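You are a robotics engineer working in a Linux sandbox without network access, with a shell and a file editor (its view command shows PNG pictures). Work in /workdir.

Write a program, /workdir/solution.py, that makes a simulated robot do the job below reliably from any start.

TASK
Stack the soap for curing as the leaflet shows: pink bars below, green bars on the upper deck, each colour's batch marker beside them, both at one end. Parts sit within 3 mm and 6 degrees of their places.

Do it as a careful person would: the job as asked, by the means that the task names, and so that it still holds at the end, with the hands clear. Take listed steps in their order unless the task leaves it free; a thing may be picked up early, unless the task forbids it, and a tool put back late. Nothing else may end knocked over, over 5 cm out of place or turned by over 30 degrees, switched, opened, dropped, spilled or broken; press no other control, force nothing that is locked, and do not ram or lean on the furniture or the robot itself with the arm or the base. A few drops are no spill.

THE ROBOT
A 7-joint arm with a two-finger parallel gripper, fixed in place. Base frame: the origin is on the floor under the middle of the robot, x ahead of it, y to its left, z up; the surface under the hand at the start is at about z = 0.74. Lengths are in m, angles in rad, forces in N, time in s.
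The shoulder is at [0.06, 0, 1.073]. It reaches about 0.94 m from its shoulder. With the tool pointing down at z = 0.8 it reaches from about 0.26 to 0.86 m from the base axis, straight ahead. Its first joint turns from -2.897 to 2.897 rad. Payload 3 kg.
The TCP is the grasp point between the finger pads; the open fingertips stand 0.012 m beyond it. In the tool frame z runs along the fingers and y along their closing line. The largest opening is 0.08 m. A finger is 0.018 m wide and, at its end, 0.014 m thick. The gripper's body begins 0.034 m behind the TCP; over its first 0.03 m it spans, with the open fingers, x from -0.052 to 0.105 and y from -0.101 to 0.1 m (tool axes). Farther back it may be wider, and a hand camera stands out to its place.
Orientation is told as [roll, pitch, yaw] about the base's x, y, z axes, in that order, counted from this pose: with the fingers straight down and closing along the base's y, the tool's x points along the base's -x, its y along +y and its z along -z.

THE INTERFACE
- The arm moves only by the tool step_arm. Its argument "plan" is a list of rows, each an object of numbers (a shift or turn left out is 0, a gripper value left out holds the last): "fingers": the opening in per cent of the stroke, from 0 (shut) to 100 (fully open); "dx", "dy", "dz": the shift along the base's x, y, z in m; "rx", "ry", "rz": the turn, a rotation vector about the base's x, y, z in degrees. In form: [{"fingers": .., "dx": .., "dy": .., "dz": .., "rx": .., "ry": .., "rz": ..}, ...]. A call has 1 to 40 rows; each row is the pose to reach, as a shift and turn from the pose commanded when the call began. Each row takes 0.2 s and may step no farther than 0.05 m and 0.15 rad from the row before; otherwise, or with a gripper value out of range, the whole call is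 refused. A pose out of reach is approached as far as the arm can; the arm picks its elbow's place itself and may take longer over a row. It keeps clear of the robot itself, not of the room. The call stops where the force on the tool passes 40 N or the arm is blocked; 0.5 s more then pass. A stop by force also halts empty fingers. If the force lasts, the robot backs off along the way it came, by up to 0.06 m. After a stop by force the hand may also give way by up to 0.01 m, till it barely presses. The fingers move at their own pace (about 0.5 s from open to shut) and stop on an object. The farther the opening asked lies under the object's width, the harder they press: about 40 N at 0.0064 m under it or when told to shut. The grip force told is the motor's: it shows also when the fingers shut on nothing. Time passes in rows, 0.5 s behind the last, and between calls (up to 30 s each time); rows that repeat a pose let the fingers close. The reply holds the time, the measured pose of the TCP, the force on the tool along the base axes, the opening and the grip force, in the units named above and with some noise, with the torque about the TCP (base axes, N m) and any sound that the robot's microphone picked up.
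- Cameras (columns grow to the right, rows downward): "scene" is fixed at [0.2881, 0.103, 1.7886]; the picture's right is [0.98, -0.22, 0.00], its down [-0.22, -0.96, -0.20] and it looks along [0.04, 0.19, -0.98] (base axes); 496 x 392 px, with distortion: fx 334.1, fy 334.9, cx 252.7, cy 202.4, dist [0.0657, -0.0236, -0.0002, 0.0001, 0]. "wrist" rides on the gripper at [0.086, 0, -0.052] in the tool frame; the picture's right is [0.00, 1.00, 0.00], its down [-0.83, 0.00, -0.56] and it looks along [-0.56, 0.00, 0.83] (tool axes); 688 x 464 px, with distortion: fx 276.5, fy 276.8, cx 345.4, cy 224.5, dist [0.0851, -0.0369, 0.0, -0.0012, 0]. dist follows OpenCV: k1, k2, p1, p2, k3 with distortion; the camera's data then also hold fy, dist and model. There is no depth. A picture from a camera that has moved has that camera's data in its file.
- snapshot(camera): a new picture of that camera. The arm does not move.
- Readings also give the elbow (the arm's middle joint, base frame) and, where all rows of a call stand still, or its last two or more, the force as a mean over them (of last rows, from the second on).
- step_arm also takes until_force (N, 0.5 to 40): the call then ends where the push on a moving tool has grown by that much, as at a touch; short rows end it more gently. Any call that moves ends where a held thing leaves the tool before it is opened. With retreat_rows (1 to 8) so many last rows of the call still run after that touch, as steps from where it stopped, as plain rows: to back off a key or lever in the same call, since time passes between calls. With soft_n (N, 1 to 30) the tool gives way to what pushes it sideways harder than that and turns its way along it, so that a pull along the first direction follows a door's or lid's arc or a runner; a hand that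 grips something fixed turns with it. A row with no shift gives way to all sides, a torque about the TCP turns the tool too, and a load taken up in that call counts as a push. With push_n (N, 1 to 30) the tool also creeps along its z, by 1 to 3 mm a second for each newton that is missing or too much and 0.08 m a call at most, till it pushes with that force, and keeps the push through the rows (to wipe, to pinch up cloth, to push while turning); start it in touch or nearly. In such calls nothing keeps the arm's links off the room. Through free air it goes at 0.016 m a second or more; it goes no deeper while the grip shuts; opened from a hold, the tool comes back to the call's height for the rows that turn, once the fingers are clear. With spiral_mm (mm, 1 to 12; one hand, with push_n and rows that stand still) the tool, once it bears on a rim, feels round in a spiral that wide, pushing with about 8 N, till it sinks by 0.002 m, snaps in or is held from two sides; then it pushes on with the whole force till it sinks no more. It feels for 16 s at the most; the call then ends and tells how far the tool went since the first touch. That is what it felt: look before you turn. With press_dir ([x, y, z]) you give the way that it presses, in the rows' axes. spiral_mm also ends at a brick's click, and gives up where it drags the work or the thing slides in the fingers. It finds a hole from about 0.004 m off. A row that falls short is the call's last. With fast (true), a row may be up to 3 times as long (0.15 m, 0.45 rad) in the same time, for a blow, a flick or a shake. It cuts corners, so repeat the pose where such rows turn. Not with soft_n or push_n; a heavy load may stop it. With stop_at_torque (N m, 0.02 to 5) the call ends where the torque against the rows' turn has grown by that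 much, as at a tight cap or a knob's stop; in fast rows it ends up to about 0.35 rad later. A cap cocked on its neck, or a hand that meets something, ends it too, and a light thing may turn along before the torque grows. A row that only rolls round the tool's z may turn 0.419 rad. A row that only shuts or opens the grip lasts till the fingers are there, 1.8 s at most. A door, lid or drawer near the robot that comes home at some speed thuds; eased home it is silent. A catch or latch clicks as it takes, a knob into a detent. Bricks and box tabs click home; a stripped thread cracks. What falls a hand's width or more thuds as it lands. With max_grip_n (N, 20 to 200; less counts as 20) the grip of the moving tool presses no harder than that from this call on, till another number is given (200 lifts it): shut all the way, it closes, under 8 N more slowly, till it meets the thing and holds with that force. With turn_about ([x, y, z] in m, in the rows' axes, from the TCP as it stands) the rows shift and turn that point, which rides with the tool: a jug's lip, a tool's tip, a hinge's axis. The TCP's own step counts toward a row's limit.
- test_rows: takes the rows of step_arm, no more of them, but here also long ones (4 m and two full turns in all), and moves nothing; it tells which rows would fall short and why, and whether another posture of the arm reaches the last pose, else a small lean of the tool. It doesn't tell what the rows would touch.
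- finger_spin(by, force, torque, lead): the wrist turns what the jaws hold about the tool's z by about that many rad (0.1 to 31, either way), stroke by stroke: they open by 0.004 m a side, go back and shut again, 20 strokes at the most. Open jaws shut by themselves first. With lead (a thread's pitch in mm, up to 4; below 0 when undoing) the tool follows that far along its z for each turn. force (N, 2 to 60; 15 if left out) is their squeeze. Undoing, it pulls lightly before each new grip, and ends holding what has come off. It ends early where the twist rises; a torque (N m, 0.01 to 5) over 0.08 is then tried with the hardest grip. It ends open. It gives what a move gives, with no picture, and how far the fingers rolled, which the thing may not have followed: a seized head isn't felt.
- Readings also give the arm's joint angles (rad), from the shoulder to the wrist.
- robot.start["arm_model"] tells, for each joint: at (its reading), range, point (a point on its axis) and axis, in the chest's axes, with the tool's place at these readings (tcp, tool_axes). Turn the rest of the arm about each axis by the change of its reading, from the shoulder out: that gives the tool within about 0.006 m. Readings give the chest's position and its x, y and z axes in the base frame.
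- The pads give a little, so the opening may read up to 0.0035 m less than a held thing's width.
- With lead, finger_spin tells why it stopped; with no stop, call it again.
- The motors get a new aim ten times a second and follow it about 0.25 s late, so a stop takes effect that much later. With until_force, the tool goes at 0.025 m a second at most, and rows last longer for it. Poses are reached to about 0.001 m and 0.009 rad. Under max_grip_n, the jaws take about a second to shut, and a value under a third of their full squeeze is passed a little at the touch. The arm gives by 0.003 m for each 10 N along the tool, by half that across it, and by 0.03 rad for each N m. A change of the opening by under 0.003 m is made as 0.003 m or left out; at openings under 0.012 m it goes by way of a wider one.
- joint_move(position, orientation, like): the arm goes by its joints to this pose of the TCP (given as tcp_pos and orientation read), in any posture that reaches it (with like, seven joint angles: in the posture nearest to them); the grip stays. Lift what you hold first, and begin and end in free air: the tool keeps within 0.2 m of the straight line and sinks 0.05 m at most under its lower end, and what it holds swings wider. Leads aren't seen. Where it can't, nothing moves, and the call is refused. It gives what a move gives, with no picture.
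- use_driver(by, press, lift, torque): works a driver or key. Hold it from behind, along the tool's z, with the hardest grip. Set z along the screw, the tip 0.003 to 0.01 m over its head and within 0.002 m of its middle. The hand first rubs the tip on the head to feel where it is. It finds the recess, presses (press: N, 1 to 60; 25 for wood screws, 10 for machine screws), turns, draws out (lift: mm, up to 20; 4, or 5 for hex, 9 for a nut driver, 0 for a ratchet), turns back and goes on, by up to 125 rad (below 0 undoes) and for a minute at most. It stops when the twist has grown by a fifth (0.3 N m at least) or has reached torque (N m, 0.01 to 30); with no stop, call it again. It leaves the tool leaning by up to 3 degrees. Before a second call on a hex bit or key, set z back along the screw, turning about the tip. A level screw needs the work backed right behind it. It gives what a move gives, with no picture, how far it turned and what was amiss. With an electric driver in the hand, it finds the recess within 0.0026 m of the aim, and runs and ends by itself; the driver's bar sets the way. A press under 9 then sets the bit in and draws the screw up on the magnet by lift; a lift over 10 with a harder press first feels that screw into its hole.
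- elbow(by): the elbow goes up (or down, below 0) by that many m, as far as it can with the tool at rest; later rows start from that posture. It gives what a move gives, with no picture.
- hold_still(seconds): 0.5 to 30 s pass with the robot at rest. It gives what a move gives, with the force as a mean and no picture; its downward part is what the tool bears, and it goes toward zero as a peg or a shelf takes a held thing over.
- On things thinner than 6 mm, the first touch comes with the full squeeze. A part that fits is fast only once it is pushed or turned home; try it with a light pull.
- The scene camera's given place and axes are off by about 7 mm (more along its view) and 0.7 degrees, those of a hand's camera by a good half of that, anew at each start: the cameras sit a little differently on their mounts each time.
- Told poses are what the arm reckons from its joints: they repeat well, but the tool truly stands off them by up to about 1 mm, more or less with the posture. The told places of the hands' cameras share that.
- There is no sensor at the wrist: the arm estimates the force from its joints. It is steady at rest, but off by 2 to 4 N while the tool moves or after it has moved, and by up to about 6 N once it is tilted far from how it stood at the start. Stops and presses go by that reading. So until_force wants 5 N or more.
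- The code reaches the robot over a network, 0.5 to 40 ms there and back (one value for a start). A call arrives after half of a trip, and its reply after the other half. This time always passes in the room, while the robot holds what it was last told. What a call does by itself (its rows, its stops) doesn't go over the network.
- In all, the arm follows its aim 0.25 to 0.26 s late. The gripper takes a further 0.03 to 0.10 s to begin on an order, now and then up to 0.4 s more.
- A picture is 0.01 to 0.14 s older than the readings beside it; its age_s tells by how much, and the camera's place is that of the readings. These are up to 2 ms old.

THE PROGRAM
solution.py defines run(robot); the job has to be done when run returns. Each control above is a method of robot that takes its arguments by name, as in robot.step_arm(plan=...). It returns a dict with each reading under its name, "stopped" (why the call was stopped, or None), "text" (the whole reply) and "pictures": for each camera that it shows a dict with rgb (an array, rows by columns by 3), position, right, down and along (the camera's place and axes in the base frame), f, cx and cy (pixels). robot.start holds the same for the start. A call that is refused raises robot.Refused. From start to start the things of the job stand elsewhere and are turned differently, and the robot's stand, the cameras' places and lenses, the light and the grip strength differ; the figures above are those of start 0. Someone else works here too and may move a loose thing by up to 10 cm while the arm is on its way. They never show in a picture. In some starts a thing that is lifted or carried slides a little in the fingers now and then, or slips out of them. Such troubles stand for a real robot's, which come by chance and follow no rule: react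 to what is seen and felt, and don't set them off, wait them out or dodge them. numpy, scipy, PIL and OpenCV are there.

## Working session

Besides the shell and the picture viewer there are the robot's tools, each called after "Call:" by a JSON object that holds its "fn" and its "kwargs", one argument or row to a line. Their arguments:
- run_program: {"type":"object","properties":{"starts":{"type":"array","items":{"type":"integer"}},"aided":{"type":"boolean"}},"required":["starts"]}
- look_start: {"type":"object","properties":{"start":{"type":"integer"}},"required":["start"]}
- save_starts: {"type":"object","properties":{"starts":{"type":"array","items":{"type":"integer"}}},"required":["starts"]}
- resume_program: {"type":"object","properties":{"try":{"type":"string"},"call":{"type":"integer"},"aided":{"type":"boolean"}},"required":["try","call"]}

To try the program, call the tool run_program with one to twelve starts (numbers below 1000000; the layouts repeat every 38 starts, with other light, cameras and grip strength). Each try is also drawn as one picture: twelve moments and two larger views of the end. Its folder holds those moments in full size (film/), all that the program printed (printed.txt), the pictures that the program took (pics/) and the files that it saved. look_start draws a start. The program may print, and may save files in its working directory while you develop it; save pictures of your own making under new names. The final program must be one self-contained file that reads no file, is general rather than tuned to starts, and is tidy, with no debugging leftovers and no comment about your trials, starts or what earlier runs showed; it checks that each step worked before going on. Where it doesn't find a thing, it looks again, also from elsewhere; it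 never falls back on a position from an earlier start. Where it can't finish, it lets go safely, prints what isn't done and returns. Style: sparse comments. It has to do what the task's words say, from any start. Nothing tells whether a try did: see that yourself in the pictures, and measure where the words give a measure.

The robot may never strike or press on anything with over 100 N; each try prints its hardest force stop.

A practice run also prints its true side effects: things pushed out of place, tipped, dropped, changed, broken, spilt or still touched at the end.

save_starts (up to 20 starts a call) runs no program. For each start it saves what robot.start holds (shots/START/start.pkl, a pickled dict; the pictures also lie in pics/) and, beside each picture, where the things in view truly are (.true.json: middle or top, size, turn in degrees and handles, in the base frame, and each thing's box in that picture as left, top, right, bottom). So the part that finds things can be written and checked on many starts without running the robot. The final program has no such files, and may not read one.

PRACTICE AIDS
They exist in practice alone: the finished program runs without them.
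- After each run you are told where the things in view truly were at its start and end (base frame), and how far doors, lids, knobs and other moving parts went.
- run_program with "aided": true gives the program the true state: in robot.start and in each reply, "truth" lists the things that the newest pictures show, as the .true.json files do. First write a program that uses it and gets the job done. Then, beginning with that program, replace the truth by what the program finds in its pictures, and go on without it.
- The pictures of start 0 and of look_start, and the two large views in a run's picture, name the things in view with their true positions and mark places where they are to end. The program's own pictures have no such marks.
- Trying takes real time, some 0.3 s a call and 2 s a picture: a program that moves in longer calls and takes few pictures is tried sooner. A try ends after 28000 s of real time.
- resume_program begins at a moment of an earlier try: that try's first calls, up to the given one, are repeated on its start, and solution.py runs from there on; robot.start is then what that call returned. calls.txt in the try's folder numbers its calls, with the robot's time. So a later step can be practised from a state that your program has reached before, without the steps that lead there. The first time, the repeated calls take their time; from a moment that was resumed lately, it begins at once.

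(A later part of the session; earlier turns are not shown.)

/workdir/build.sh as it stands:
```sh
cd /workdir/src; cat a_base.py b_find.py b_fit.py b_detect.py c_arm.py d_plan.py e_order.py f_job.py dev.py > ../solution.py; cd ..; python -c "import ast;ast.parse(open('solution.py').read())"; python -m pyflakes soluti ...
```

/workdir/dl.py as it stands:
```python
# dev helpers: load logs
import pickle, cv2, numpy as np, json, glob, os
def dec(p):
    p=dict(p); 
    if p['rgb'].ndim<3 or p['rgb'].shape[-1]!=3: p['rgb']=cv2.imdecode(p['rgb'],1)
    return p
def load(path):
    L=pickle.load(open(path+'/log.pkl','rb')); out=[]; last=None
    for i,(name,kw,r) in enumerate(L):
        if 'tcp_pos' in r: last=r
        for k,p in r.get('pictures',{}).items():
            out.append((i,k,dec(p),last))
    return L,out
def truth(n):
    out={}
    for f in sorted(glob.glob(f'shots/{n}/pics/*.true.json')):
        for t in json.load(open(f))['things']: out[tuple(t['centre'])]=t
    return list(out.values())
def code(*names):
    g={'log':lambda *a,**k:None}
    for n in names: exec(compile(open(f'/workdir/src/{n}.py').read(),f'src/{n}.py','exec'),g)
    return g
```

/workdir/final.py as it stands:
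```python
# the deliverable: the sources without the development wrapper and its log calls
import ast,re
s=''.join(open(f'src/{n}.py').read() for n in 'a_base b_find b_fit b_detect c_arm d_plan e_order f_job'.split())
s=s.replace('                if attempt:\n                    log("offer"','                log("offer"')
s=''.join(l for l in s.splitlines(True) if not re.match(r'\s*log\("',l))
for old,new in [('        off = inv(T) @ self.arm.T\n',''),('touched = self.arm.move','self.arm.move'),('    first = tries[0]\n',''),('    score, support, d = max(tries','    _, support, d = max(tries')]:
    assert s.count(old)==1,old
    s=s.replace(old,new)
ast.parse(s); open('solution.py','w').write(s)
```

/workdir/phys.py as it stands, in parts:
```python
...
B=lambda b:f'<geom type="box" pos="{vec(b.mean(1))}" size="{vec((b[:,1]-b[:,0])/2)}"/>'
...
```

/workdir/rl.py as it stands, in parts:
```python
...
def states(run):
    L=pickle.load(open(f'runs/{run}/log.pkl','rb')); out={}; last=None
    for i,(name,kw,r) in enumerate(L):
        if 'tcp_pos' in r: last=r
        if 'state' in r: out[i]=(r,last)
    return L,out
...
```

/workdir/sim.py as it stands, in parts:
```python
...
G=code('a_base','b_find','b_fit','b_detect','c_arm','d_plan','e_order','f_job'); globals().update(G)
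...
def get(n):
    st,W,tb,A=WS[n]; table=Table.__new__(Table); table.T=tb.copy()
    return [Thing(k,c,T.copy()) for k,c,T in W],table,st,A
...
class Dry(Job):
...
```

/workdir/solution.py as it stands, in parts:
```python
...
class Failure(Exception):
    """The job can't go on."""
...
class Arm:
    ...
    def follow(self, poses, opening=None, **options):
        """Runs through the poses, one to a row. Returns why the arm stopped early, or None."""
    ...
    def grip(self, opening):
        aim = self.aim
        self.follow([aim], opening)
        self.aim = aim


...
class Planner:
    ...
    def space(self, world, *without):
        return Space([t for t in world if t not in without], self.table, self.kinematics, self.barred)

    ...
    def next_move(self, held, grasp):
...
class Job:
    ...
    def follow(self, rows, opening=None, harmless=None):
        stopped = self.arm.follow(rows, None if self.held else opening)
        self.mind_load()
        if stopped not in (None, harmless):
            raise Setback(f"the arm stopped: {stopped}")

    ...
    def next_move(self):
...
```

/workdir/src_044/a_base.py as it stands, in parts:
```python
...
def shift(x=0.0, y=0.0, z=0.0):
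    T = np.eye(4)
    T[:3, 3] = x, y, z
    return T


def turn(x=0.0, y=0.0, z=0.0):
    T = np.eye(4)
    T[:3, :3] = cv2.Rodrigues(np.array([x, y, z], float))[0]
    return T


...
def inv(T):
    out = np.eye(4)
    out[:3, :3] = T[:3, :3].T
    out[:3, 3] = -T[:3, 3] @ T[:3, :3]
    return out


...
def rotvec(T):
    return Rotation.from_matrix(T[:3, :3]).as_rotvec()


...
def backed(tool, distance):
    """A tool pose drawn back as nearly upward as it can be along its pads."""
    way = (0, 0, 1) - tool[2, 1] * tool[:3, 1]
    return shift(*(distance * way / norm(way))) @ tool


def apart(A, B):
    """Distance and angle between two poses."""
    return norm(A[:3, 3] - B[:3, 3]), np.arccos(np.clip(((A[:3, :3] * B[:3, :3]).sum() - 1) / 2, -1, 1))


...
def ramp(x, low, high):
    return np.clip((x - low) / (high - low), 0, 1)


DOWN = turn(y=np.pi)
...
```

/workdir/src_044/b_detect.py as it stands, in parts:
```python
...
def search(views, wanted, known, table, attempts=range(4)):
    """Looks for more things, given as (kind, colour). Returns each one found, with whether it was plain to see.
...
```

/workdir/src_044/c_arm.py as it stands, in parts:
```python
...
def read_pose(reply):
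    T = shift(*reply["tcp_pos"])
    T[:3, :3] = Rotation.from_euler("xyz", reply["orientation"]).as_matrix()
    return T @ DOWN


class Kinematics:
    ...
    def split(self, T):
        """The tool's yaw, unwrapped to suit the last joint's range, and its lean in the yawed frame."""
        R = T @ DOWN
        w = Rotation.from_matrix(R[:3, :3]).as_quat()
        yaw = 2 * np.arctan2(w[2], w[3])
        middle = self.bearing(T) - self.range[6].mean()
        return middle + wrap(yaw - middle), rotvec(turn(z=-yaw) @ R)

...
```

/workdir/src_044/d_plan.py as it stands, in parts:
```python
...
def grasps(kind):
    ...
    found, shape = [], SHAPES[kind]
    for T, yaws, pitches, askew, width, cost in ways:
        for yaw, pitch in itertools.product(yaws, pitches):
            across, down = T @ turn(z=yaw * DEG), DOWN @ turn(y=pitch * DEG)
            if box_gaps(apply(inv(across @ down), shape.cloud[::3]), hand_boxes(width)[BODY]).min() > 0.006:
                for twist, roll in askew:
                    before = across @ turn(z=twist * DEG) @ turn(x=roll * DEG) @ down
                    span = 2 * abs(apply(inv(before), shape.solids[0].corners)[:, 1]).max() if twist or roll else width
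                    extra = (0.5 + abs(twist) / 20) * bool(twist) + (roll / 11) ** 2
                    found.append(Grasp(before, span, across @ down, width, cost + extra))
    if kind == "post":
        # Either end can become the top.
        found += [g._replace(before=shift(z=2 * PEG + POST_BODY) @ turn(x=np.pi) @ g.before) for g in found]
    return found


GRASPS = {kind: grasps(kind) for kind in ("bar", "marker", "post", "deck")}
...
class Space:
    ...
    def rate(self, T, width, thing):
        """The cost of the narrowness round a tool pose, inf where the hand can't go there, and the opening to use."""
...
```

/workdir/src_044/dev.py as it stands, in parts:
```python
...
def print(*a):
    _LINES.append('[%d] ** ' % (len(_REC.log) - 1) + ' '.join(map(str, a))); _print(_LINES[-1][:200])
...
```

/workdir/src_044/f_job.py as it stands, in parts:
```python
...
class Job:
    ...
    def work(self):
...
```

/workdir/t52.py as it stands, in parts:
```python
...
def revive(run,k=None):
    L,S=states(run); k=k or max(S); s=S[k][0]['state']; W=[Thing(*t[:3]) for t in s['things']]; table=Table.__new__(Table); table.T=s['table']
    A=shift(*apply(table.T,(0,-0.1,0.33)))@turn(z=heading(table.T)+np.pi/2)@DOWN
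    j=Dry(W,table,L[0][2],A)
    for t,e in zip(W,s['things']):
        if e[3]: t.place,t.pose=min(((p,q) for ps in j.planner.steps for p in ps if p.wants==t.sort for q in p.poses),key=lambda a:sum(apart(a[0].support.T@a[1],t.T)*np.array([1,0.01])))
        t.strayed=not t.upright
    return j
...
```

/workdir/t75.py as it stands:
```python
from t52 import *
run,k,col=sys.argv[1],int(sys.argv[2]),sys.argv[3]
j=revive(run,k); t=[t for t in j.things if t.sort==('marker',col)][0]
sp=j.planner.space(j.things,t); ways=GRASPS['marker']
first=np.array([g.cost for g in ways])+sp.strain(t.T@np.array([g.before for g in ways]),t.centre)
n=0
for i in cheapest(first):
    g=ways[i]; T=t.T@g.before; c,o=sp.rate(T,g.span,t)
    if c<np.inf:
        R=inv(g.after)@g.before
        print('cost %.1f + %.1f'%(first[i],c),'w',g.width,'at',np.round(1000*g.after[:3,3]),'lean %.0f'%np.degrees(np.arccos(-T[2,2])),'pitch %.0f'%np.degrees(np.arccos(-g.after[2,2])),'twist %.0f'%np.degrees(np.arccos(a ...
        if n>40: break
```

View /tmp/m.png

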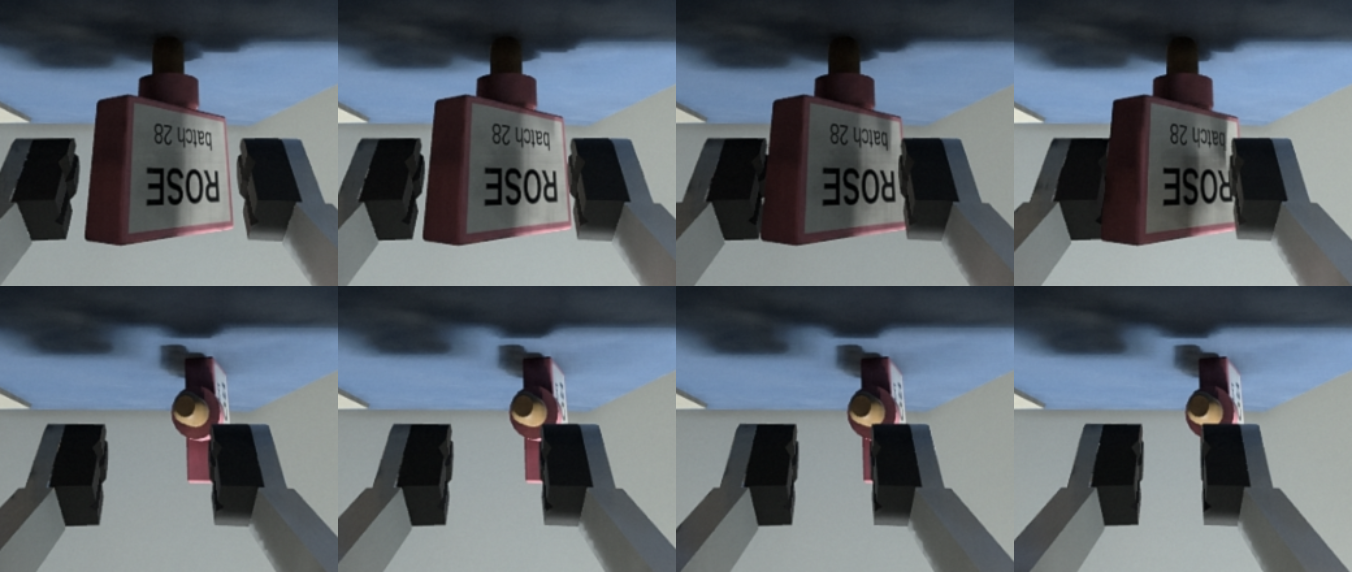

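```bash
cd /workdir && export OMP_NUM_THREADS=1; cat t52.py | cut -c1-200 | head -30; timeout 200 python t75.py 046_start424 323 pink | cut -c1-130 | head -24; timeout 300 python t76.py 046_start424 323 pink | cut -c1-150
```

```text
from sim import *
import phys
from rl import states
def revive(run,k=None):
    L,S=states(run); k=k or max(S); s=S[k][0]['state']; W=[Thing(*t[:3]) for t in s['things']]; table=Table.__new__(Table); table.T=s['table']
    A=shift(*apply(table.T,(0,-0.1,0.33)))@turn(z=heading(table.T)+np.pi/2)@DOWN
    j=Dry(W,table,L[0][2],A)
    for t,e in zip(W,s['things']):
        if e[3]: t.place,t.pose=min(((p,q) for ps in j.planner.steps for p in ps if p.wants==t.sort for q in p.poses),key=lambda a:sum(apart(a[0].support.T@a[1],t.T)*np.array([1,0.01])))
        t.strayed=not t.upright
    return j
if __name__=='__main__':
  for run in sys.argv[1:]:
    j=revive(run); G['print']=lambda *a:j.out.append('!'+a[0][:30]); t0=time.time()
    try: j.work()
    except Failure as e: j.out.append('FAIL '+str(e))
    print(run,time.time()-t0,' '.join(j.out))
cost 4.8 + 1.7 w 0.012 at [  0. -11.  43.] lean 30 pitch 30 twist 40 roll 0 slack 0.008 open 0.068
cost 5.7 + 1.7 w 0.012 at [  0. -11.  43.] lean 30 pitch 30 twist 40 roll 0 slack 0.008 open 0.068
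cost 5.8 + 1.4 w 0.012 at [  0. -11.  43.] lean 36 pitch 35 twist 30 roll 8 slack 0.015 open 0.065
cost 6.0 + 1.1 w 0.012 at [  0. -11.  43.] lean 31 pitch 30 twist 40 roll -8 slack 0.001 open 0.073
cost 6.8 + 0.0 w 0.012 at [  0. -11.  43.] lean 31 pitch 30 twist 40 roll 8 slack 0.001 open 0.073
cost 7.6 + 0.0 w 0.012 at [  0. -11.  43.] lean 38 pitch 35 twist 30 roll 16 slack 0.012 open 0.07
cost 8.0 + 0.5 w 0.012 at [  0. -11.  43.] lean 34 pitch 30 twist 30 roll 16 slack 0.003 open 0.07
cost 8.8 + 0.2 w 0.012 at [  0. -11.  43.] lean 38 pitch 35 twist 40 roll 16 slack 0.003 open 0.078
cost 12.2 + 0.6 w 0.012 at [  0. -11.  43.] lean 40 pitch 30 twist 20 roll 28 slack 0.007 open 0.067
marker in leaflet frame [-0.294  0.032  0.025] heading 42.01540839274075 shoulder [ 0.045 -0.78   0.333]
all Counter({'slack': 31296, 'room': 5832, 'arm': 4}) 18
[4.325, 0.012, -90.0, -0.011, 0.043, 35.0, -30.0, 8.0, 0.005, 0.015]
[4.539, 0.012, -90.0, -0.019, 0.043, 25.0, -30.0, 8.0, 0.005, 0.006]
[4.539, 0.012, 90.0, -0.019, 0.043, -25.0, -30.0, -8.0, 0.005, 0.006]
[4.61, 0.012, -90.0, -0.019, 0.038, 25.0, -42.0, 0.0, 0.004, 0.005]
[4.61, 0.012, -90.0, -0.019, 0.043, 25.0, -42.0, 0.0, 0.007, 0.006]
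[4.61, 0.012, 90.0, -0.019, 0.038, -25.0, -42.0, 0.0, 0.004, 0.005]
[4.61, 0.012, 90.0, -0.019, 0.043, -25.0, -42.0, 0.0, 0.007, 0.006]
[4.808, 0.012, -90.0, -0.019, 0.043, 30.0, -30.0, 8.0, 0.005, 0.015]
[4.808, 0.012, 90.0, -0.019, 0.043, -30.0, -30.0, -8.0, 0.005, 0.015]
[4.92, 0.012, -90.0, -0.019, 0.043, 20.0, -42.0, -8.0, 0.005, 0.003]
[4.92, 0.012, 90.0, -0.019, 0.043, -20.0, -42.0, 8.0, 0.005, 0.003]
[5.595, 0.012, -90.0, -0.011, 0.038, 30.0, -30.0, 16.0, 0.006, 0.002]
[5.595, 0.012, -90.0, -0.011, 0.043, 30.0, -30.0, 16.0, 0.007, 0.003]
[5.912, 0.012, -90.0, -0.011, 0.043, 35.0, -30.0, 16.0, 0.01, 0.012]
[6.395, 0.012, -90.0, -0.019, 0.038, 30.0, -30.0, 16.0, 0.01, 0.01]
few Counter({'slack': 31296, 'room': 5442, 'arm': 23, 'reach': 2}) 387
[3.296, 0.012, -90.0, 0.0, 0.038, 35.0, -42.0, 0.0, 0.004, 0.003]
[3.296, 0.012, -90.0, 0.0, 0.043, 35.0, -42.0, 0.0, 0.006, 0.004]
[3.662, 0.012, -90.0, 0.0, 0.038, 40.0, -42.0, 0.0, 0.008, 0.008]
[3.662, 0.012, -90.0, 0.0, 0.043, 40.0, -42.0, 0.0, 0.009, 0.009]
[4.062, 0.012, -90.0, 0.0, 0.038, 40.0, -50.0, 0.0, 0.011, 0.004]
[4.062, 0.012, -90.0, 0.0, 0.043, 40.0, -50.0, 0.0, 0.011, 0.005]
[4.078, 0.012, -90.0, 0.0, 0.038, 45.0, -42.0, 0.0, 0.01, 0.012]
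[4.078, 0.012, -90.0, 0.0, 0.043, 45.0, -42.0, 0.0, 0.011, 0.013]
[4.079, 0.012, -90.0, -0.011, 0.038, 30.0, -42.0, 0.0, 0.009, 0.006]
[4.079, 0.012, -90.0, -0.011, 0.043, 30.0, -42.0, 0.0, 0.01, 0.007]
[4.079, 0.012, 90.0, -0.011, 0.043, -30.0, -42.0, 0.0, 0.007, 0.007]
[4.162, 0.012, -90.0, -0.011, 0.043, 40.0, -30.0, 0.0, 0.004, 0.023]
[4.191, 0.012, -90.0, 0.0, 0.038, 40.0, -42.0, 8.0, 0.011, 0.003]
[4.191, 0.012, -90.0, 0.0, 0.043, 40.0, -42.0, -8.0, 0.004, 0.013]
[4.191, 0.012, -90.0, 0.0, 0.043, 40.0, -42.0, 8.0, 0.011, 0.004]
```

```bash
cd /workdir && export OMP_NUM_THREADS=1; cat > t90.py <<'E'
import glob,re,pickle,numpy as np,sys
from dl import code
globals().update(code('a_base','b_find','b_fit','b_detect','c_arm'))
rows=[]
for f in sorted(glob.glob('runs/*/log.txt')):
    n=int(f.split('/')[1][:3])
    if n<20: continue
    T=open(f).read().splitlines(); hits=[(i,m) for i,l in enumerate(T) if (m:=re.match(r'\[(\d+)\] grip (\w+) marker width=([\d.]+).*lean=([\d.]+) at=\(0.0 (-?11.0|-?19.0) 43.0\)',l))]
    if not hits: continue
    L=pickle.load(open(f.replace('log.txt','log.pkl'),'rb'))
    for i,m in hits:
        k=int(m[1]); s=max(j for j in range(k) if 'state' in L[j][2]); M=[t[2] for t in L[s][2]['state']['things'] if t[:2]==('marker',m[2])][0]
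        E=inv(M)@read_pose(L[k][2]); y=E[:3,1]
        load=next((l for l in T[i:i+12] if ' load ' in l),'')
        rows.append((abs(float(m[5])),round(np.degrees(np.arctan2(abs(y[1]),abs(y[0])))),round(np.degrees(np.arcsin(abs(y[2])))),round(float(m[4])),m[3],f.split('/')[1],int(f.split('start')[1].split('/')[0])%38,' '.join(re.findall(r' [dr]=\(.*?\)',load))))
for r in sorted(rows): print(*r)
E
timeout 500 python t90.py
```

```text
11.0 0 0 0 11.40 030_start284 18  d=(-0.0 -0.0 0.0)  r=(0.0 0.0 -0.0)
11.0 0 0 0 11.50 031_start170 18 
11.0 0 0 0 11.60 030_start360 18  d=(0.0 -0.0 0.0)  r=(-0.0 0.0 -0.0)
11.0 0 0 20 11.60 031_start165 13 
11.0 0 0 21 11.60 031_start165 13  d=(0.0 0.0 3.1)  r=(0.0 0.0 0.0)
11.0 0 1 49 11.60 031_start165 13 
11.0 0 8 13 11.60 040_start385 5  d=(0.0 0.0 -0.0)  r=(0.0 0.0 0.0)
11.0 1 0 20 11.60 024_start159 7  d=(0.0 0.0 0.0)  r=(-0.0 0.0 0.0)
11.0 2 0 20 11.50 041_start387 7  d=(0.0 0.0 -0.0)  r=(0.0 0.0 0.0)
11.0 15 0 30 11.60 030_start237 9  d=(0.0 0.0 3.4)  r=(0.0 0.0 -0.0)
11.0 16 0 30 11.60 024_start161 9  d=(0.0 0.0 3.6)  r=(0.0 0.0 0.0)
11.0 18 16 29 11.60 043_start409 29  d=(1.1 0.5 2.0)  r=(0.0 6.3 -0.1)
11.0 28 8 46 11.30 032_start27 27  d=(10.2 0.6 1.9)  r=(-0.4 -1.3 0.1)
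11.0 29 8 50 11.70 043_start407 27  d=(-0.0 0.0 2.7)  r=(0.0 0.0 -0.0)
11.0 30 16 38 11.50 020_start82 6  d=(3.5 0.7 0.3)  r=(0.0 4.1 0.4)
11.0 30 16 38 11.50 024_start158 6  d=(0.0 -0.0 9.6)  r=(-0.0 0.0 0.0)
11.0 39 0 30 11.60 046_start424 6  d=(-0.0 0.0 -0.0)  r=(0.0 0.0 0.0)
11.0 41 0 30 11.60 041_start386 6  d=(-2.8 1.1 -1.9)  r=(-0.1 7.0 0.1)
11.0 44 28 34 0.00 031_start168 16 
11.0 44 28 34 11.10 020_start130 16  d=(-6.9 0.6 2.4)  r=(-0.1 -3.7 -1.9)
11.0 44 28 34 11.10 023_start130 16  d=(-14.9 1.2 0.4)  r=(0.1 22.0 -1.2)
19.0 0 0 30 11.50 040_start383 3  d=(0.0 -0.0 -0.0)  r=(0.0 0.0 -0.0)
19.0 0 0 30 11.70 024_start155 3  d=(0.0 0.0 -0.0)  r=(0.0 0.0 -0.0)
19.0 0 8 13 11.50 043_start405 25  d=(-0.0 0.0 -0.0)  r=(-0.0 -0.0 0.0)
19.0 0 8 13 11.80 038_start63 25  d=(-0.0 -0.0 -0.0)  r=(-0.0 -0.0 0.0)
19.0 0 8 41 11.20 043_start408 28  d=(0.0 0.0 4.9)  r=(0.0 -0.0 2.1)
19.0 0 16 39 11.60 032_start29 29  d=(0.0 0.0 -0.0)  r=(-0.0 -0.0 -0.0)
19.0 0 16 39 11.60 043_start409 29  d=(-5.4 0.7 0.3)  r=(0.0 -1.6 1.8)
19.0 0 28 34 11.30 020_start124 10  d=(-3.7 0.6 7.9)  r=(0.1 -18.5 0.6)
19.0 0 28 34 11.50 020_start86 10  d=(-0.7 -0.1 2.9)  r=(0.0 -7.1 0.7)
19.0 1 0 30 11.50 020_start117 3  d=(-0.0 0.0 -0.0)  r=(-0.0 0.0 -0.0)
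19.0 1 1 0 11.20 031_start194 4 
19.0 1 1 4 11.20 031_start194 4  d=(-0.0 0.0 0.0)  r=(0.0 0.0 0.0)
19.0 1 8 13 11.20 032_start25 25  d=(-0.0 0.0 0.0)  r=(0.0 0.0 -0.0)
19.0 1 16 34 11.40 038_start67 29  d=(-3.8 -0.0 2.6)  r=(-0.0 -6.9 -0.4)
19.0 1 28 34 11.50 041_start390 10  d=(-5.1 0.8 0.5)  r=(0.1 -13.0 0.5)
19.0 2 28 30 11.30 038_start65 27  d=(-0.3 0.6 4.6)  r=(-0.0 -8.0 0.2)
19.0 2 28 34 11.30 024_start162 10  d=(-2.5 -0.1 5.0)  r=(-0.0 -12.0 -0.0)
19.0 9 8 8 11.30 032_start30 30  d=(0.0 -0.0 -0.0)  r=(0.0 0.0 0.0)
19.0 10 8 8 11.60 038_start68 30  d=(-0.0 0.0 0.0)  r=(0.0 0.0 0.0)
19.0 10 8 60 11.20 041_start396 16  d=(0.0 -0.0 -0.0)  r=(-0.0 0.0 1.1)
19.0 11 0 30 11.50 038_start66 28  d=(-0.0 0.0 -0.0)  r=(-0.0 -0.0 0.0)
19.0 11 0 30 11.60 032_start28 28  d=(-0.0 0.0 -0.0)  r=(0.0 -0.0 0.0)
19.0 16 16 34 11.50 020_start123 9  d=(-2.9 0.1 2.6)  r=(0.0 -4.5 0.8)
```

```bash
cd /workdir && export OMP_NUM_THREADS=1; cat > t91.py <<'E'
from t52 import *
import re
variant=sys.argv[1]
def odd(g):
    y=g.before[:3,1]; return abs(g.after[1,3]),np.degrees(np.arctan2(abs(y[1]),abs(y[0]))),np.degrees(np.arcsin(min(1,abs(y[2]))))
risky=lambda g:g.width<0.02 and odd(g)[0]*odd(g)[1]>0.4
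if variant=='cost': GRASPS['marker']=[g._replace(cost=g.cost+4*risky(g)) for g in GRASPS['marker']]
if variant=='drop': GRASPS['marker']=[g for g in GRASPS['marker'] if not risky(g)]
_p=Dry.pick
def pick(s,m):
    if m.thing.kind=='marker' and m.grasp.width<0.02: y,t,r=odd(m.grasp); s.out.append('[%s %.0f,%.0f,%.0f%s]'%(m.thing.colour[0],1000*y,t,r,' RISK'*bool(risky(m.grasp))))
    _p(s,m)
Dry.pick=pick
for run in sys.argv[2:]:
    k=int(re.search(r'\[(\d+)\] MOVE',open(f'runs/{run}/log.txt').read())[1])
    L,S=states(run); k=min(i for i in S if i>k)
    j=revive(run,k); G['print']=lambda *a:j.out.append('!'+a[0][:30]); t0=time.time()
    try: j.work()
    except Failure as e: j.out.append('FAIL '+str(e))
    print(variant,run,int(run.split('start')[1])%38,'%.0fs'%(time.time()-t0),j.moves,' '.join(o for o in j.out if o[0] in '[!F' or '>' in o),flush=True)
E
R=""; for d in runs/0[2-4]*_start*; do s=${d##*start}; l=$((s % 38)); if [ -f $d/log.pkl ] && grep -q "MOVE" $d/log.txt && head -3 $d/log.txt | grep -q stock && { [ $l -eq 6 ] || [ $l -eq 16 ]; }; then R="$R ${d#runs/}"; fi; done; echo $R
R="020_start82 024_start158 041_start386 046_start424 020_start130 031_start168 041_start396"
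(timeout 550 python t91.py cost $R > /tmp/a.txt 2>&1 &  timeout 550 python t91.py drop $R > /tmp/b.txt 2>&1; wait); cut -c1-260 /tmp/a.txt /tmp/b.txt
```

```text
020_start130 020_start82 024_start158 031_start168 041_start386 041_start396 046_start424
Traceback (most recent call last):
  File "/workdir/t91.py", line 18, in <module>
    try: j.work()
         ~~~~~~^^
  File "src/f_job.py", line 457, in work
    self.put(move)
    ~~~~~~~~^^^^^^
  File "/workdir/phys.py", line 45, in put
    _put(s,m); s.out+=['~']*len(settle(s))
    ~~~~^^^^^
  File "src/f_job.py", line 361, in put
    in_sight = place.depth and filling(place.support, [view], self.others(place.support))[1] > 0.12
                               ~~~~~~~^^^^^^^^^^^^^^^^^^^^^^^^^^^^^^^^^^^^^^^^^^^^^^^^^^^
  File "src/b_fit.py", line 185, in filling
    values = [view.likeness(thing, view.project(points[view.sees(points, others, thing.entry(view.eye, points - view.eye))]))
              ^^^^^^^^^^^^^
AttributeError: 'NoneType' object has no attribute 'likeness'
Traceback (most recent call last):
  File "/workdir/t91.py", line 18, in <module>
    try: j.work()
         ~~~~~~^^
  File "src/f_job.py", line 457, in work
    self.put(move)
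    ~~~~~~~~^^^^^^
  File "/workdir/phys.py", line 45, in put
    _put(s,m); s.out+=['~']*len(settle(s))
    ~~~~^^^^^
  File "src/f_job.py", line 361, in put
    in_sight = place.depth and filling(place.support, [view], self.others(place.support))[1] > 0.12
                               ~~~~~~~^^^^^^^^^^^^^^^^^^^^^^^^^^^^^^^^^^^^^^^^^^^^^^^^^^^
  File "src/b_fit.py", line 185, in filling
    values = [view.likeness(thing, view.project(points[view.sees(points, others, thing.entry(view.eye, points - view.eye))]))
              ^^^^^^^^^^^^^
AttributeError: 'NoneType' object has no attribute 'likeness'
```

```bash
cd /workdir && export OMP_NUM_THREADS=1; sed -i "s/^variant=sys.argv\[1\]/variant=sys.argv[1]; G['filling']=lambda *a:(1,0)/" t91.py
R="020_start82 024_start158 041_start386 046_start424 020_start130 031_start168 041_start396"
(timeout 560 python t91.py cost $R > /tmp/a.txt 2>&1 &  timeout 560 python t91.py drop $R > /tmp/b.txt 2>&1; wait); cut -c1-260 /tmp/a.txt /tmp/b.txt
```

```text
cost 020_start82 6 27s 22 P>deck gB/15,15>table [p 11,30,16] pM10/38,35>deck
cost 024_start158 6 28s 22 P>deck gB/15,15>table [p 0,40,8] pM9/36,35>deck
cost 041_start386 6 26s 22 P>deck gB/15,15>table [p 11,30,16] pM9/38,35>deck
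cost 046_start424 6 26s 22 P>deck gB/15,15>table [p 11,30,16] pM9/38,35>deck
cost 020_start130 16 23s 23 gB>table gB>table P>deck [p 19,10,8] pM14/65,65>deck
cost 031_start168 16 15s 21 P>deck [p 19,20,16] pM10/38,35>deck
cost 041_start396 16 20s 22 gB>table P>deck [p 19,10,8] pM14/60,60>holder
drop 020_start82 6 24s 22 P>deck gB/15,15>table [p 11,30,16] pM10/38,35>deck
drop 024_start158 6 25s 22 P>deck gB/15,15>table [p 0,40,8] pM9/36,35>deck
drop 041_start386 6 24s 22 P>deck gB/15,15>table [p 11,30,16] pM9/38,35>deck
drop 046_start424 6 24s 22 P>deck gB/15,15>table [p 11,30,16] pM9/38,35>deck
drop 020_start130 16 22s 23 gB>table gB>table P>deck [p 19,10,8] pM14/65,65>deck
drop 031_start168 16 14s 21 P>deck [p 19,20,16] pM10/38,35>deck
drop 041_start396 16 19s 22 gB>table P>deck [p 19,10,8] pM14/60,60>holder
```

```bash
cd /workdir && export OMP_NUM_THREADS=1; python - <<'E'
p='src/d_plan.py'; s=open(p).read()
old="""                    extra = (0.5 + abs(twist) / 20) * bool(twist) + (roll / 11) ** 2
"""
new=old+"""                    # Met both askew and off its middle, a marker is easily pushed over.
                    extra += 4 * ramp(abs(twist * T[1, 3]), 0.33, 0.44)
"""
assert s.count(old)==1; open(p,'w').write(s.replace(old,new))
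E
grep -n "def ramp" -A3 src/a_base.py; python final.py; cp solution.py solution_051.py; diff solution_044.py solution_051.py
cat > t92.py <<'E'
from t52 import *
j=revive('046_start424',326); m=j.next_move(); T=m.thing.T@m.grasp.before
o=j.planner.space(j.things,m.thing).rate(T,m.grasp.span,m.thing)[1]
print(m.thing,m.cost,np.round(1000*m.grasp.after[:3,3]),np.round(m.thing.centre,4),o,file=sys.stderr)
print('GOAL, OPEN = np.array(%r), %r'%(T.tolist(),float(o)))
E
python t92.py > /tmp/goal.py
cat > /tmp/tail.py <<'E'

def mark(r):
    return [(x["centre"],x["yaw"],x["tilt"]) for x in r.get("truth",[]) if "pink batch" in str(x)][:1]
def run(robot):
    st=dict(robot.start); arm=Arm.__new__(Arm); arm.robot=robot; arm.reply=robot.start; arm.aim=arm.T; arm.fell_short=False
    def line(A,B,n): return [shift(*(A[:3,3]+k*(B[:3,3]-A[:3,3])))@turn(*(k*rotvec(B@inv(A))))@shift(*-A[:3,3])@A for k in np.arange(1,n+1)/n]
    T=shift(*ERR)@GOAL
    print(arm.follow(line(arm.aim,backed(T,0.055),6),OPEN), arm.follow(line(arm.aim,T,3)+[T],until_force=10))
    print(mark(robot.snapshot(camera="wrist")))
    arm.grip(0); print("width",arm.width); print(mark(robot.snapshot(camera="wrist")))
    arm.follow(line(arm.aim,backed(T,0.025),3)); print("lifted, width",arm.width, mark(robot.snapshot(camera="wrist")))
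E
(cat solution_051.py /tmp/goal.py; echo "ERR=(0,0,0)"; cat /tmp/tail.py) > solution.py
```

```text
100:def ramp(x, low, high):
101-    return np.clip((x - low) / (high - low), 0, 1)
102-
103-
1248a1249,1250
>                     # Met both askew and off its middle, a marker is easily pushed over.
>                     extra += 4 * ramp(abs(twist * T[1, 3]), 0.33, 0.44)pink marker 9.056393459577265 [  0. -11.  43.] [0.3719 0.823  0.7655] 0.06509363035975575
```

Call:
{"fn": "resume_program", "kwargs": {
  "try": "045_start424",
  "call": 220,
  "aided": true
}}

```text
start 424: the program ran to its end; ended at 407 s after 7 calls; force stops 0; side effects: none; picture: runs/051_start424/film.png
truly, at the start (base frame, m): rack base middle [0.504, 0.511, 0.754], turned -50.0 degrees; upper deck middle [0.36, 0.369, 0.749], turned -53.0 degrees; rack post middle [0.366, 0.694, 0.804], turned 45.0 degrees; rack post middle [0.332, 0.728, 0.804], turned 45.0 degrees; rack post middle [0.687, 0.373, 0.804], turned 45.0 degrees; rack post middle [0.721, 0.339, 0.804], turned 45.0 degrees; pink soap bar middle [0.194, 0.5, 0.773], turned 42.0 degrees; pink soap bar middle [0.118, 0.613, 0.773], turned 26.0 degrees; pink soap bar middle [0.542, 0.159, 0.773], turned 38.0 degrees; pink soap bar middle [0.236, 0.652, 0.773], turned 29.0 degrees; pink soap bar middle [0.619, 0.309, 0.773], turned 50.0 degrees; pink soap bar middle [0.703, 0.208, 0.773], turned 52.0 degrees; pink batch marker middle [0.372, 0.822, 0.765], turned -90.0 degrees; green soap bar middle [0.158, 0.567, 0.773], turned 39.0 degrees; green soap bar middle [0.483, 0.194, 0.773], turned 50.0 degrees; green soap bar middle [0.605, 0.115, 0.773], turned -90.0 degrees
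truly, at the end (base frame, m): rack base middle [0.504, 0.511, 0.754], turned -50.0 degrees; upper deck middle [0.36, 0.369, 0.749], turned -53.0 degrees; rack post middle [0.366, 0.694, 0.804], turned 45.0 degrees; rack post middle [0.487, 0.268, 0.806], turned -6.0 degrees; rack post middle [0.687, 0.373, 0.804], turned 45.0 degrees; rack post middle [0.721, 0.339, 0.804], turned 45.0 degrees; pink soap bar middle [0.489, 0.53, 0.793], turned 40.0 degrees; pink soap bar middle [0.43, 0.601, 0.793], turned 40.0 degrees; pink soap bar middle [0.519, 0.493, 0.793], turned 40.0 degrees; pink soap bar middle [0.461, 0.564, 0.793], turned 42.0 degrees; pink soap bar middle [0.578, 0.422, 0.793], turned 40.0 degrees; pink soap bar middle [0.547, 0.459, 0.793], turned 39.0 degrees; pink batch marker middle [0.372, 0.822, 0.765], turned -90.0 degrees; green soap bar middle [0.158, 0.567, 0.773], turned 39.0 degrees; green soap bar middle [0.225, 0.652, 0.773], turned 90.0 degrees; green soap bar middle [0.605, 0.115, 0.773], turned -90.0 degrees
row 1 steps farther than a row can; nothing moved row 1 steps farther than a row can; nothing moved
[([0.372, 0.822, 0.765], -90.0, 0)]
width 0.0
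[([0.372, 0.822, 0.765], -90.0, 0)]
lifted, width 0.0 [([0.372, 0.822, 0.765], -90.0, 0)]
```

```bash
cd /workdir && (cat solution_051.py /tmp/goal.py; echo "ERR=(-0.001,-0.002,0.001)"; cat /tmp/tail.py) > solution.py
```

```text
(no output)
```

Call:
{"fn": "resume_program", "kwargs": {
  "try": "045_start424",
  "call": 220,
  "aided": true
}}

```text
start 424: the program ran to its end; ended at 407 s after 7 calls; force stops 0; side effects: none; picture: runs/052_start424/film.png
truly, at the start (base frame, m): rack base middle [0.504, 0.511, 0.754], turned -50.0 degrees; upper deck middle [0.36, 0.369, 0.749], turned -53.0 degrees; rack post middle [0.366, 0.694, 0.804], turned 45.0 degrees; rack post middle [0.332, 0.728, 0.804], turned 45.0 degrees; rack post middle [0.687, 0.373, 0.804], turned 45.0 degrees; rack post middle [0.721, 0.339, 0.804], turned 45.0 degrees; pink soap bar middle [0.194, 0.5, 0.773], turned 42.0 degrees; pink soap bar middle [0.118, 0.613, 0.773], turned 26.0 degrees; pink soap bar middle [0.542, 0.159, 0.773], turned 38.0 degrees; pink soap bar middle [0.236, 0.652, 0.773], turned 29.0 degrees; pink soap bar middle [0.619, 0.309, 0.773], turned 50.0 degrees; pink soap bar middle [0.703, 0.208, 0.773], turned 52.0 degrees; pink batch marker middle [0.372, 0.822, 0.765], turned -90.0 degrees; green soap bar middle [0.158, 0.567, 0.773], turned 39.0 degrees; green soap bar middle [0.483, 0.194, 0.773], turned 50.0 degrees; green soap bar middle [0.605, 0.115, 0.773], turned -90.0 degrees
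truly, at the end (base frame, m): rack base middle [0.504, 0.511, 0.754], turned -50.0 degrees; upper deck middle [0.36, 0.369, 0.749], turned -53.0 degrees; rack post middle [0.366, 0.694, 0.804], turned 45.0 degrees; rack post middle [0.487, 0.268, 0.806], turned -6.0 degrees; rack post middle [0.687, 0.373, 0.804], turned 45.0 degrees; rack post middle [0.721, 0.339, 0.804], turned 45.0 degrees; pink soap bar middle [0.489, 0.53, 0.793], turned 40.0 degrees; pink soap bar middle [0.43, 0.601, 0.793], turned 40.0 degrees; pink soap bar middle [0.519, 0.493, 0.793], turned 40.0 degrees; pink soap bar middle [0.461, 0.564, 0.793], turned 42.0 degrees; pink soap bar middle [0.578, 0.422, 0.793], turned 40.0 degrees; pink soap bar middle [0.547, 0.459, 0.793], turned 39.0 degrees; pink batch marker middle [0.372, 0.822, 0.765], turned -90.0 degrees; green soap bar middle [0.158, 0.567, 0.773], turned 39.0 degrees; green soap bar middle [0.225, 0.652, 0.773], turned 90.0 degrees; green soap bar middle [0.605, 0.115, 0.773], turned -90.0 degrees
row 1 steps farther than a row can; nothing moved row 1 steps farther than a row can; nothing moved
[([0.372, 0.822, 0.765], -90.0, 0)]
width 0.0
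[([0.372, 0.822, 0.765], -90.0, 0)]
lifted, width 0.0 [([0.372, 0.822, 0.765], -90.0, 0)]
```

```bash
cd /workdir && (cat solution_051.py /tmp/goal.py; echo "ERR=(0.002,-0.001,0)"; cat /tmp/tail.py) > solution.py
```

```text
(no output)
```

Call:
{"fn": "resume_program", "kwargs": {
  "try": "045_start424",
  "call": 220,
  "aided": true
}}

```text
start 424: the program ran to its end; ended at 407 s after 7 calls; force stops 0; side effects: none; picture: runs/053_start424/film.png
truly, at the start (base frame, m): rack base middle [0.504, 0.511, 0.754], turned -50.0 degrees; upper deck middle [0.36, 0.369, 0.749], turned -53.0 degrees; rack post middle [0.366, 0.694, 0.804], turned 45.0 degrees; rack post middle [0.332, 0.728, 0.804], turned 45.0 degrees; rack post middle [0.687, 0.373, 0.804], turned 45.0 degrees; rack post middle [0.721, 0.339, 0.804], turned 45.0 degrees; pink soap bar middle [0.194, 0.5, 0.773], turned 42.0 degrees; pink soap bar middle [0.118, 0.613, 0.773], turned 26.0 degrees; pink soap bar middle [0.542, 0.159, 0.773], turned 38.0 degrees; pink soap bar middle [0.236, 0.652, 0.773], turned 29.0 degrees; pink soap bar middle [0.619, 0.309, 0.773], turned 50.0 degrees; pink soap bar middle [0.703, 0.208, 0.773], turned 52.0 degrees; pink batch marker middle [0.372, 0.822, 0.765], turned -90.0 degrees; green soap bar middle [0.158, 0.567, 0.773], turned 39.0 degrees; green soap bar middle [0.483, 0.194, 0.773], turned 50.0 degrees; green soap bar middle [0.605, 0.115, 0.773], turned -90.0 degrees
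truly, at the end (base frame, m): rack base middle [0.504, 0.511, 0.754], turned -50.0 degrees; upper deck middle [0.36, 0.369, 0.749], turned -53.0 degrees; rack post middle [0.366, 0.694, 0.804], turned 45.0 degrees; rack post middle [0.487, 0.268, 0.806], turned -6.0 degrees; rack post middle [0.687, 0.373, 0.804], turned 45.0 degrees; rack post middle [0.721, 0.339, 0.804], turned 45.0 degrees; pink soap bar middle [0.489, 0.53, 0.793], turned 40.0 degrees; pink soap bar middle [0.43, 0.601, 0.793], turned 40.0 degrees; pink soap bar middle [0.519, 0.493, 0.793], turned 40.0 degrees; pink soap bar middle [0.461, 0.564, 0.793], turned 42.0 degrees; pink soap bar middle [0.578, 0.422, 0.793], turned 40.0 degrees; pink soap bar middle [0.547, 0.459, 0.793], turned 39.0 degrees; pink batch marker middle [0.372, 0.822, 0.765], turned -90.0 degrees; green soap bar middle [0.158, 0.567, 0.773], turned 39.0 degrees; green soap bar middle [0.225, 0.652, 0.773], turned 90.0 degrees; green soap bar middle [0.605, 0.115, 0.773], turned -90.0 degrees
row 1 steps farther than a row can; nothing moved row 1 steps farther than a row can; nothing moved
[([0.372, 0.822, 0.765], -90.0, 0)]
width 0.0
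[([0.372, 0.822, 0.765], -90.0, 0)]
lifted, width 0.0 [([0.372, 0.822, 0.765], -90.0, 0)]
```

```bash
cd /workdir && cp solution_044.py solution.py
```

```text
(no output)
```

```bash
cd /workdir && export OMP_NUM_THREADS=1; cat >> t92.py <<'E'
A=read_pose(dict(tcp_pos=[0.372,0.8123,0.7829+0.05],orientation=np.radians([0,-30.1,48.8])))
print(np.round(T,3),apart(A,T),np.degrees(Rotation.from_matrix((T@inv(DOWN))[:3,:3]).as_euler('xyz')),file=sys.stderr)
E
python t92.py >/dev/null; cat /tmp/goal.py; grep -n "def backed" -A4 src/a_base.py; grep -n "def turn" -A5 src/a_base.py;  grep -n "def rotvec" -A3 src/a_base.py; grep -n "^ERR\|^GOAL\|^OPEN" solution_051.py; cat runs/051_start424/calls.txt | tail -8
```

```text
GOAL, OPEN = np.array([[0.3587490776434261, 0.8451752288558897, 0.39620440661151873, 0.37161541449658086], [0.7407303334489572, -0.5160520133645, 0.43012660067826836, 0.811966862869243], [0.5679944299010226, 0.13917310096006544, -0.8111801129037693, 0.783], [0.0, 0.0, 0.0, 1.0]]), 0.06509363035975575
77:def backed(tool, distance):
78-    """A tool pose drawn back as nearly upward as it can be along its pads."""
79-    way = (0, 0, 1) - tool[2, 1] * tool[:3, 1]
80-    return shift(*(distance * way / norm(way))) @ tool
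81-
40:def turn(x=0.0, y=0.0, z=0.0):
41-    T = np.eye(4)
42-    T[:3, :3] = cv2.Rodrigues(np.array([x, y, z], float))[0]
43-    return T
44-
45-
61:def rotvec(T):
62-    return Rotation.from_matrix(T[:3, :3]).as_rotvec()
63-
64-
217 400.2 s elbow
218 404.9 s step_arm
219 405.9 s step_arm
220 405.9 s snapshot
221 405.9 s snapshot
222 407.0 s step_arm
223 407.0 s snapshot
224 407.0 s snapshotpink marker 9.056393459577265 [  0. -11.  43.] [0.3719 0.823  0.7655] 0.06509363035975575
[[ 0.359  0.845  0.396  0.372]
 [ 0.741 -0.516  0.43   0.812]
 [ 0.568  0.139 -0.811  0.783]
 [ 0.     0.     0.     1.   ]] (np.float64(0.04990259398425431), np.float64(2.9228306451800212)) [   9.7353768    34.61048933 -115.84174502]
```

```bash
cd /workdir && export OMP_NUM_THREADS=1; python mkres.py 046_start424 326 survey && cat >> solution.py <<'E'
_nm=Job.next_move
def _stop(self):
    if any(t.sort==('marker','pink') and t.done for t in self.things): raise Failure('test over')
    m=_nm(self)
    if m.thing.kind=='marker' and not isinstance(m,Push):
        y=m.grasp.before[:3,1]; print('GRASP',np.round(1000*m.grasp.after[:3,3]),'twist',round(np.degrees(np.arctan2(abs(y[1]),abs(y[0])))),'roll',round(np.degrees(np.arcsin(abs(y[2])))))
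    return m
Job.next_move=_stop
E
```

```text
state from call 326
```

Call:
{"fn": "resume_program", "kwargs": {
  "try": "045_start424",
  "call": 220
}}

```text
start 424: the program ran to its end; ended at 621 s after 96 calls; force stops 0; side effects: none; picture: runs/054_start424/film.png
truly, at the start (base frame, m): rack base middle [0.504, 0.511, 0.754], turned -50.0 degrees; upper deck middle [0.36, 0.369, 0.749], turned -53.0 degrees; rack post middle [0.366, 0.694, 0.804], turned 45.0 degrees; rack post middle [0.332, 0.728, 0.804], turned 45.0 degrees; rack post middle [0.687, 0.373, 0.804], turned 45.0 degrees; rack post middle [0.721, 0.339, 0.804], turned 45.0 degrees; pink soap bar middle [0.194, 0.5, 0.773], turned 42.0 degrees; pink soap bar middle [0.118, 0.613, 0.773], turned 26.0 degrees; pink soap bar middle [0.542, 0.159, 0.773], turned 38.0 degrees; pink soap bar middle [0.236, 0.652, 0.773], turned 29.0 degrees; pink soap bar middle [0.619, 0.309, 0.773], turned 50.0 degrees; pink soap bar middle [0.703, 0.208, 0.773], turned 52.0 degrees; pink batch marker middle [0.372, 0.822, 0.765], turned -90.0 degrees; green soap bar middle [0.158, 0.567, 0.773], turned 39.0 degrees; green soap bar middle [0.483, 0.194, 0.773], turned 50.0 degrees; green soap bar middle [0.605, 0.115, 0.773], turned -90.0 degrees
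truly, at the end (base frame, m): rack base middle [0.504, 0.511, 0.754], turned -50.0 degrees; upper deck middle [0.36, 0.369, 0.749], turned -53.0 degrees; rack post middle [0.366, 0.694, 0.804], turned 45.0 degrees; rack post middle [0.487, 0.268, 0.806], turned -6.0 degrees; rack post middle [0.687, 0.373, 0.804], turned 45.0 degrees; rack post middle [0.721, 0.339, 0.804], turned 45.0 degrees; pink soap bar middle [0.489, 0.53, 0.793], turned 40.0 degrees; pink soap bar middle [0.43, 0.601, 0.793], turned 40.0 degrees; pink soap bar middle [0.519, 0.493, 0.793], turned 40.0 degrees; pink soap bar middle [0.461, 0.564, 0.793], turned 42.0 degrees; pink soap bar middle [0.578, 0.422, 0.793], turned 40.0 degrees; pink soap bar middle [0.547, 0.459, 0.793], turned 39.0 degrees; pink batch marker middle [0.605, 0.39, 0.78], turned 38.0 degrees; green soap bar middle [0.158, 0.567, 0.773], turned 39.0 degrees; green soap bar middle [0.225, 0.652, 0.773], turned 90.0 degrees; green soap bar middle [0.605, 0.115, 0.773], turned -90.0 degrees
[61] ** GRASP [  0. -11.  43.] twist 30 roll 16
[77] ** GRASP [ 0.  0. 40.] twist 90 roll 0
[96] ** Stopped: test over. Not done: 4 x post, 1 x deck, 1 x green marker, 6 x green bar.
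97 calls, 31 pictures, 292 s, cpu 50 s
```

```bash
cd /workdir && cp solution_044.py solution.py; grep -E "marker" runs/054_start424/log.txt | grep -v stock | cut -c1-170
```

```text
[61] MOVE pink marker cost=9.28 to=deck
[64] locate pink marker kept=0.90 best=0.90 moved=0.5mm/0.1°
[66] grip pink marker width=11.30 off=(0.3 -0.1 0.3) r=(-0.1 -0.1 -0.2) lean=38.05 at=(0.0 -11.0 43.0)
[67] travel pink marker rows=51 top=847.42
[72] load pink marker first=0.58 sup=1.00 gain=136.44 d=(-4.4 0.4 2.4) r=(0.0 2.7 0.0) n=128
[74] down pink marker off=(8.9 -0.3 -15.1) r=(-0.1 -0.2 -0.0) touched=True short=-0.83 f=(-1.4 -0.9 0.0)
[77] put pink marker sup=0.78 d=(-0.1 0.3 0.0) r=(0.0 0.0 0.3)
[77] MOVE pink marker cost=0.86 to=('marker', 'pink')
[80] locate pink marker kept=0.57 best=0.81 moved=1.1mm/1.7°
[82] grip pink marker width=43.50 off=(0.3 -0.5 -0.1) r=(-0.1 -0.0 -0.1) lean=10.00 at=(0.0 0.0 40.0)
[83] travel pink marker rows=24 top=855.32
[86] load pink marker first=0.61 sup=0.64 gain=13.99 d=(0.0 -0.0 -0.0) r=(0.0 -0.0 -3.3) n=668
[88] down pink marker off=(-3.3 -0.1 -18.1) r=(0.1 0.1 -0.2) touched=True short=11.10 f=(-0.9 -0.2 -0.7)
[89] down pink marker off=(-3.3 -0.1 -18.1) r=(0.1 0.1 -0.2) touched=True short=10.80 f=(-2.1 0.2 -1.3)
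[90] load pink marker first=0.74 sup=0.79 gain=35.61 d=(0.0 -0.0 -0.0) r=(0.0 0.0 -1.1) n=668
[93] down pink marker off=(-3.7 -0.2 -17.8) r=(-0.2 0.0 0.2) touched=True short=-0.10 f=(-3.0 -1.4 -0.7)
[96] put pink marker sup=0.94 d=(-0.7 -0.4 0.0) r=(0.0 0.0 -1.6)
[96] ** Stopped: test over. Not done: 4 x post, 1 x deck, 1 x green marker, 6 x green bar.
```

```bash
cd /workdir && python final.py && cmp solution.py solution_051.py && python -m pyflakes solution.py; grep -cE "pickle|truth|log\(\"" solution.py; ls runs | grep -E "start(43[4-9]|44[0-3]|462|500)$"
```

```text
0
python3.13: No module named pyflakes
```

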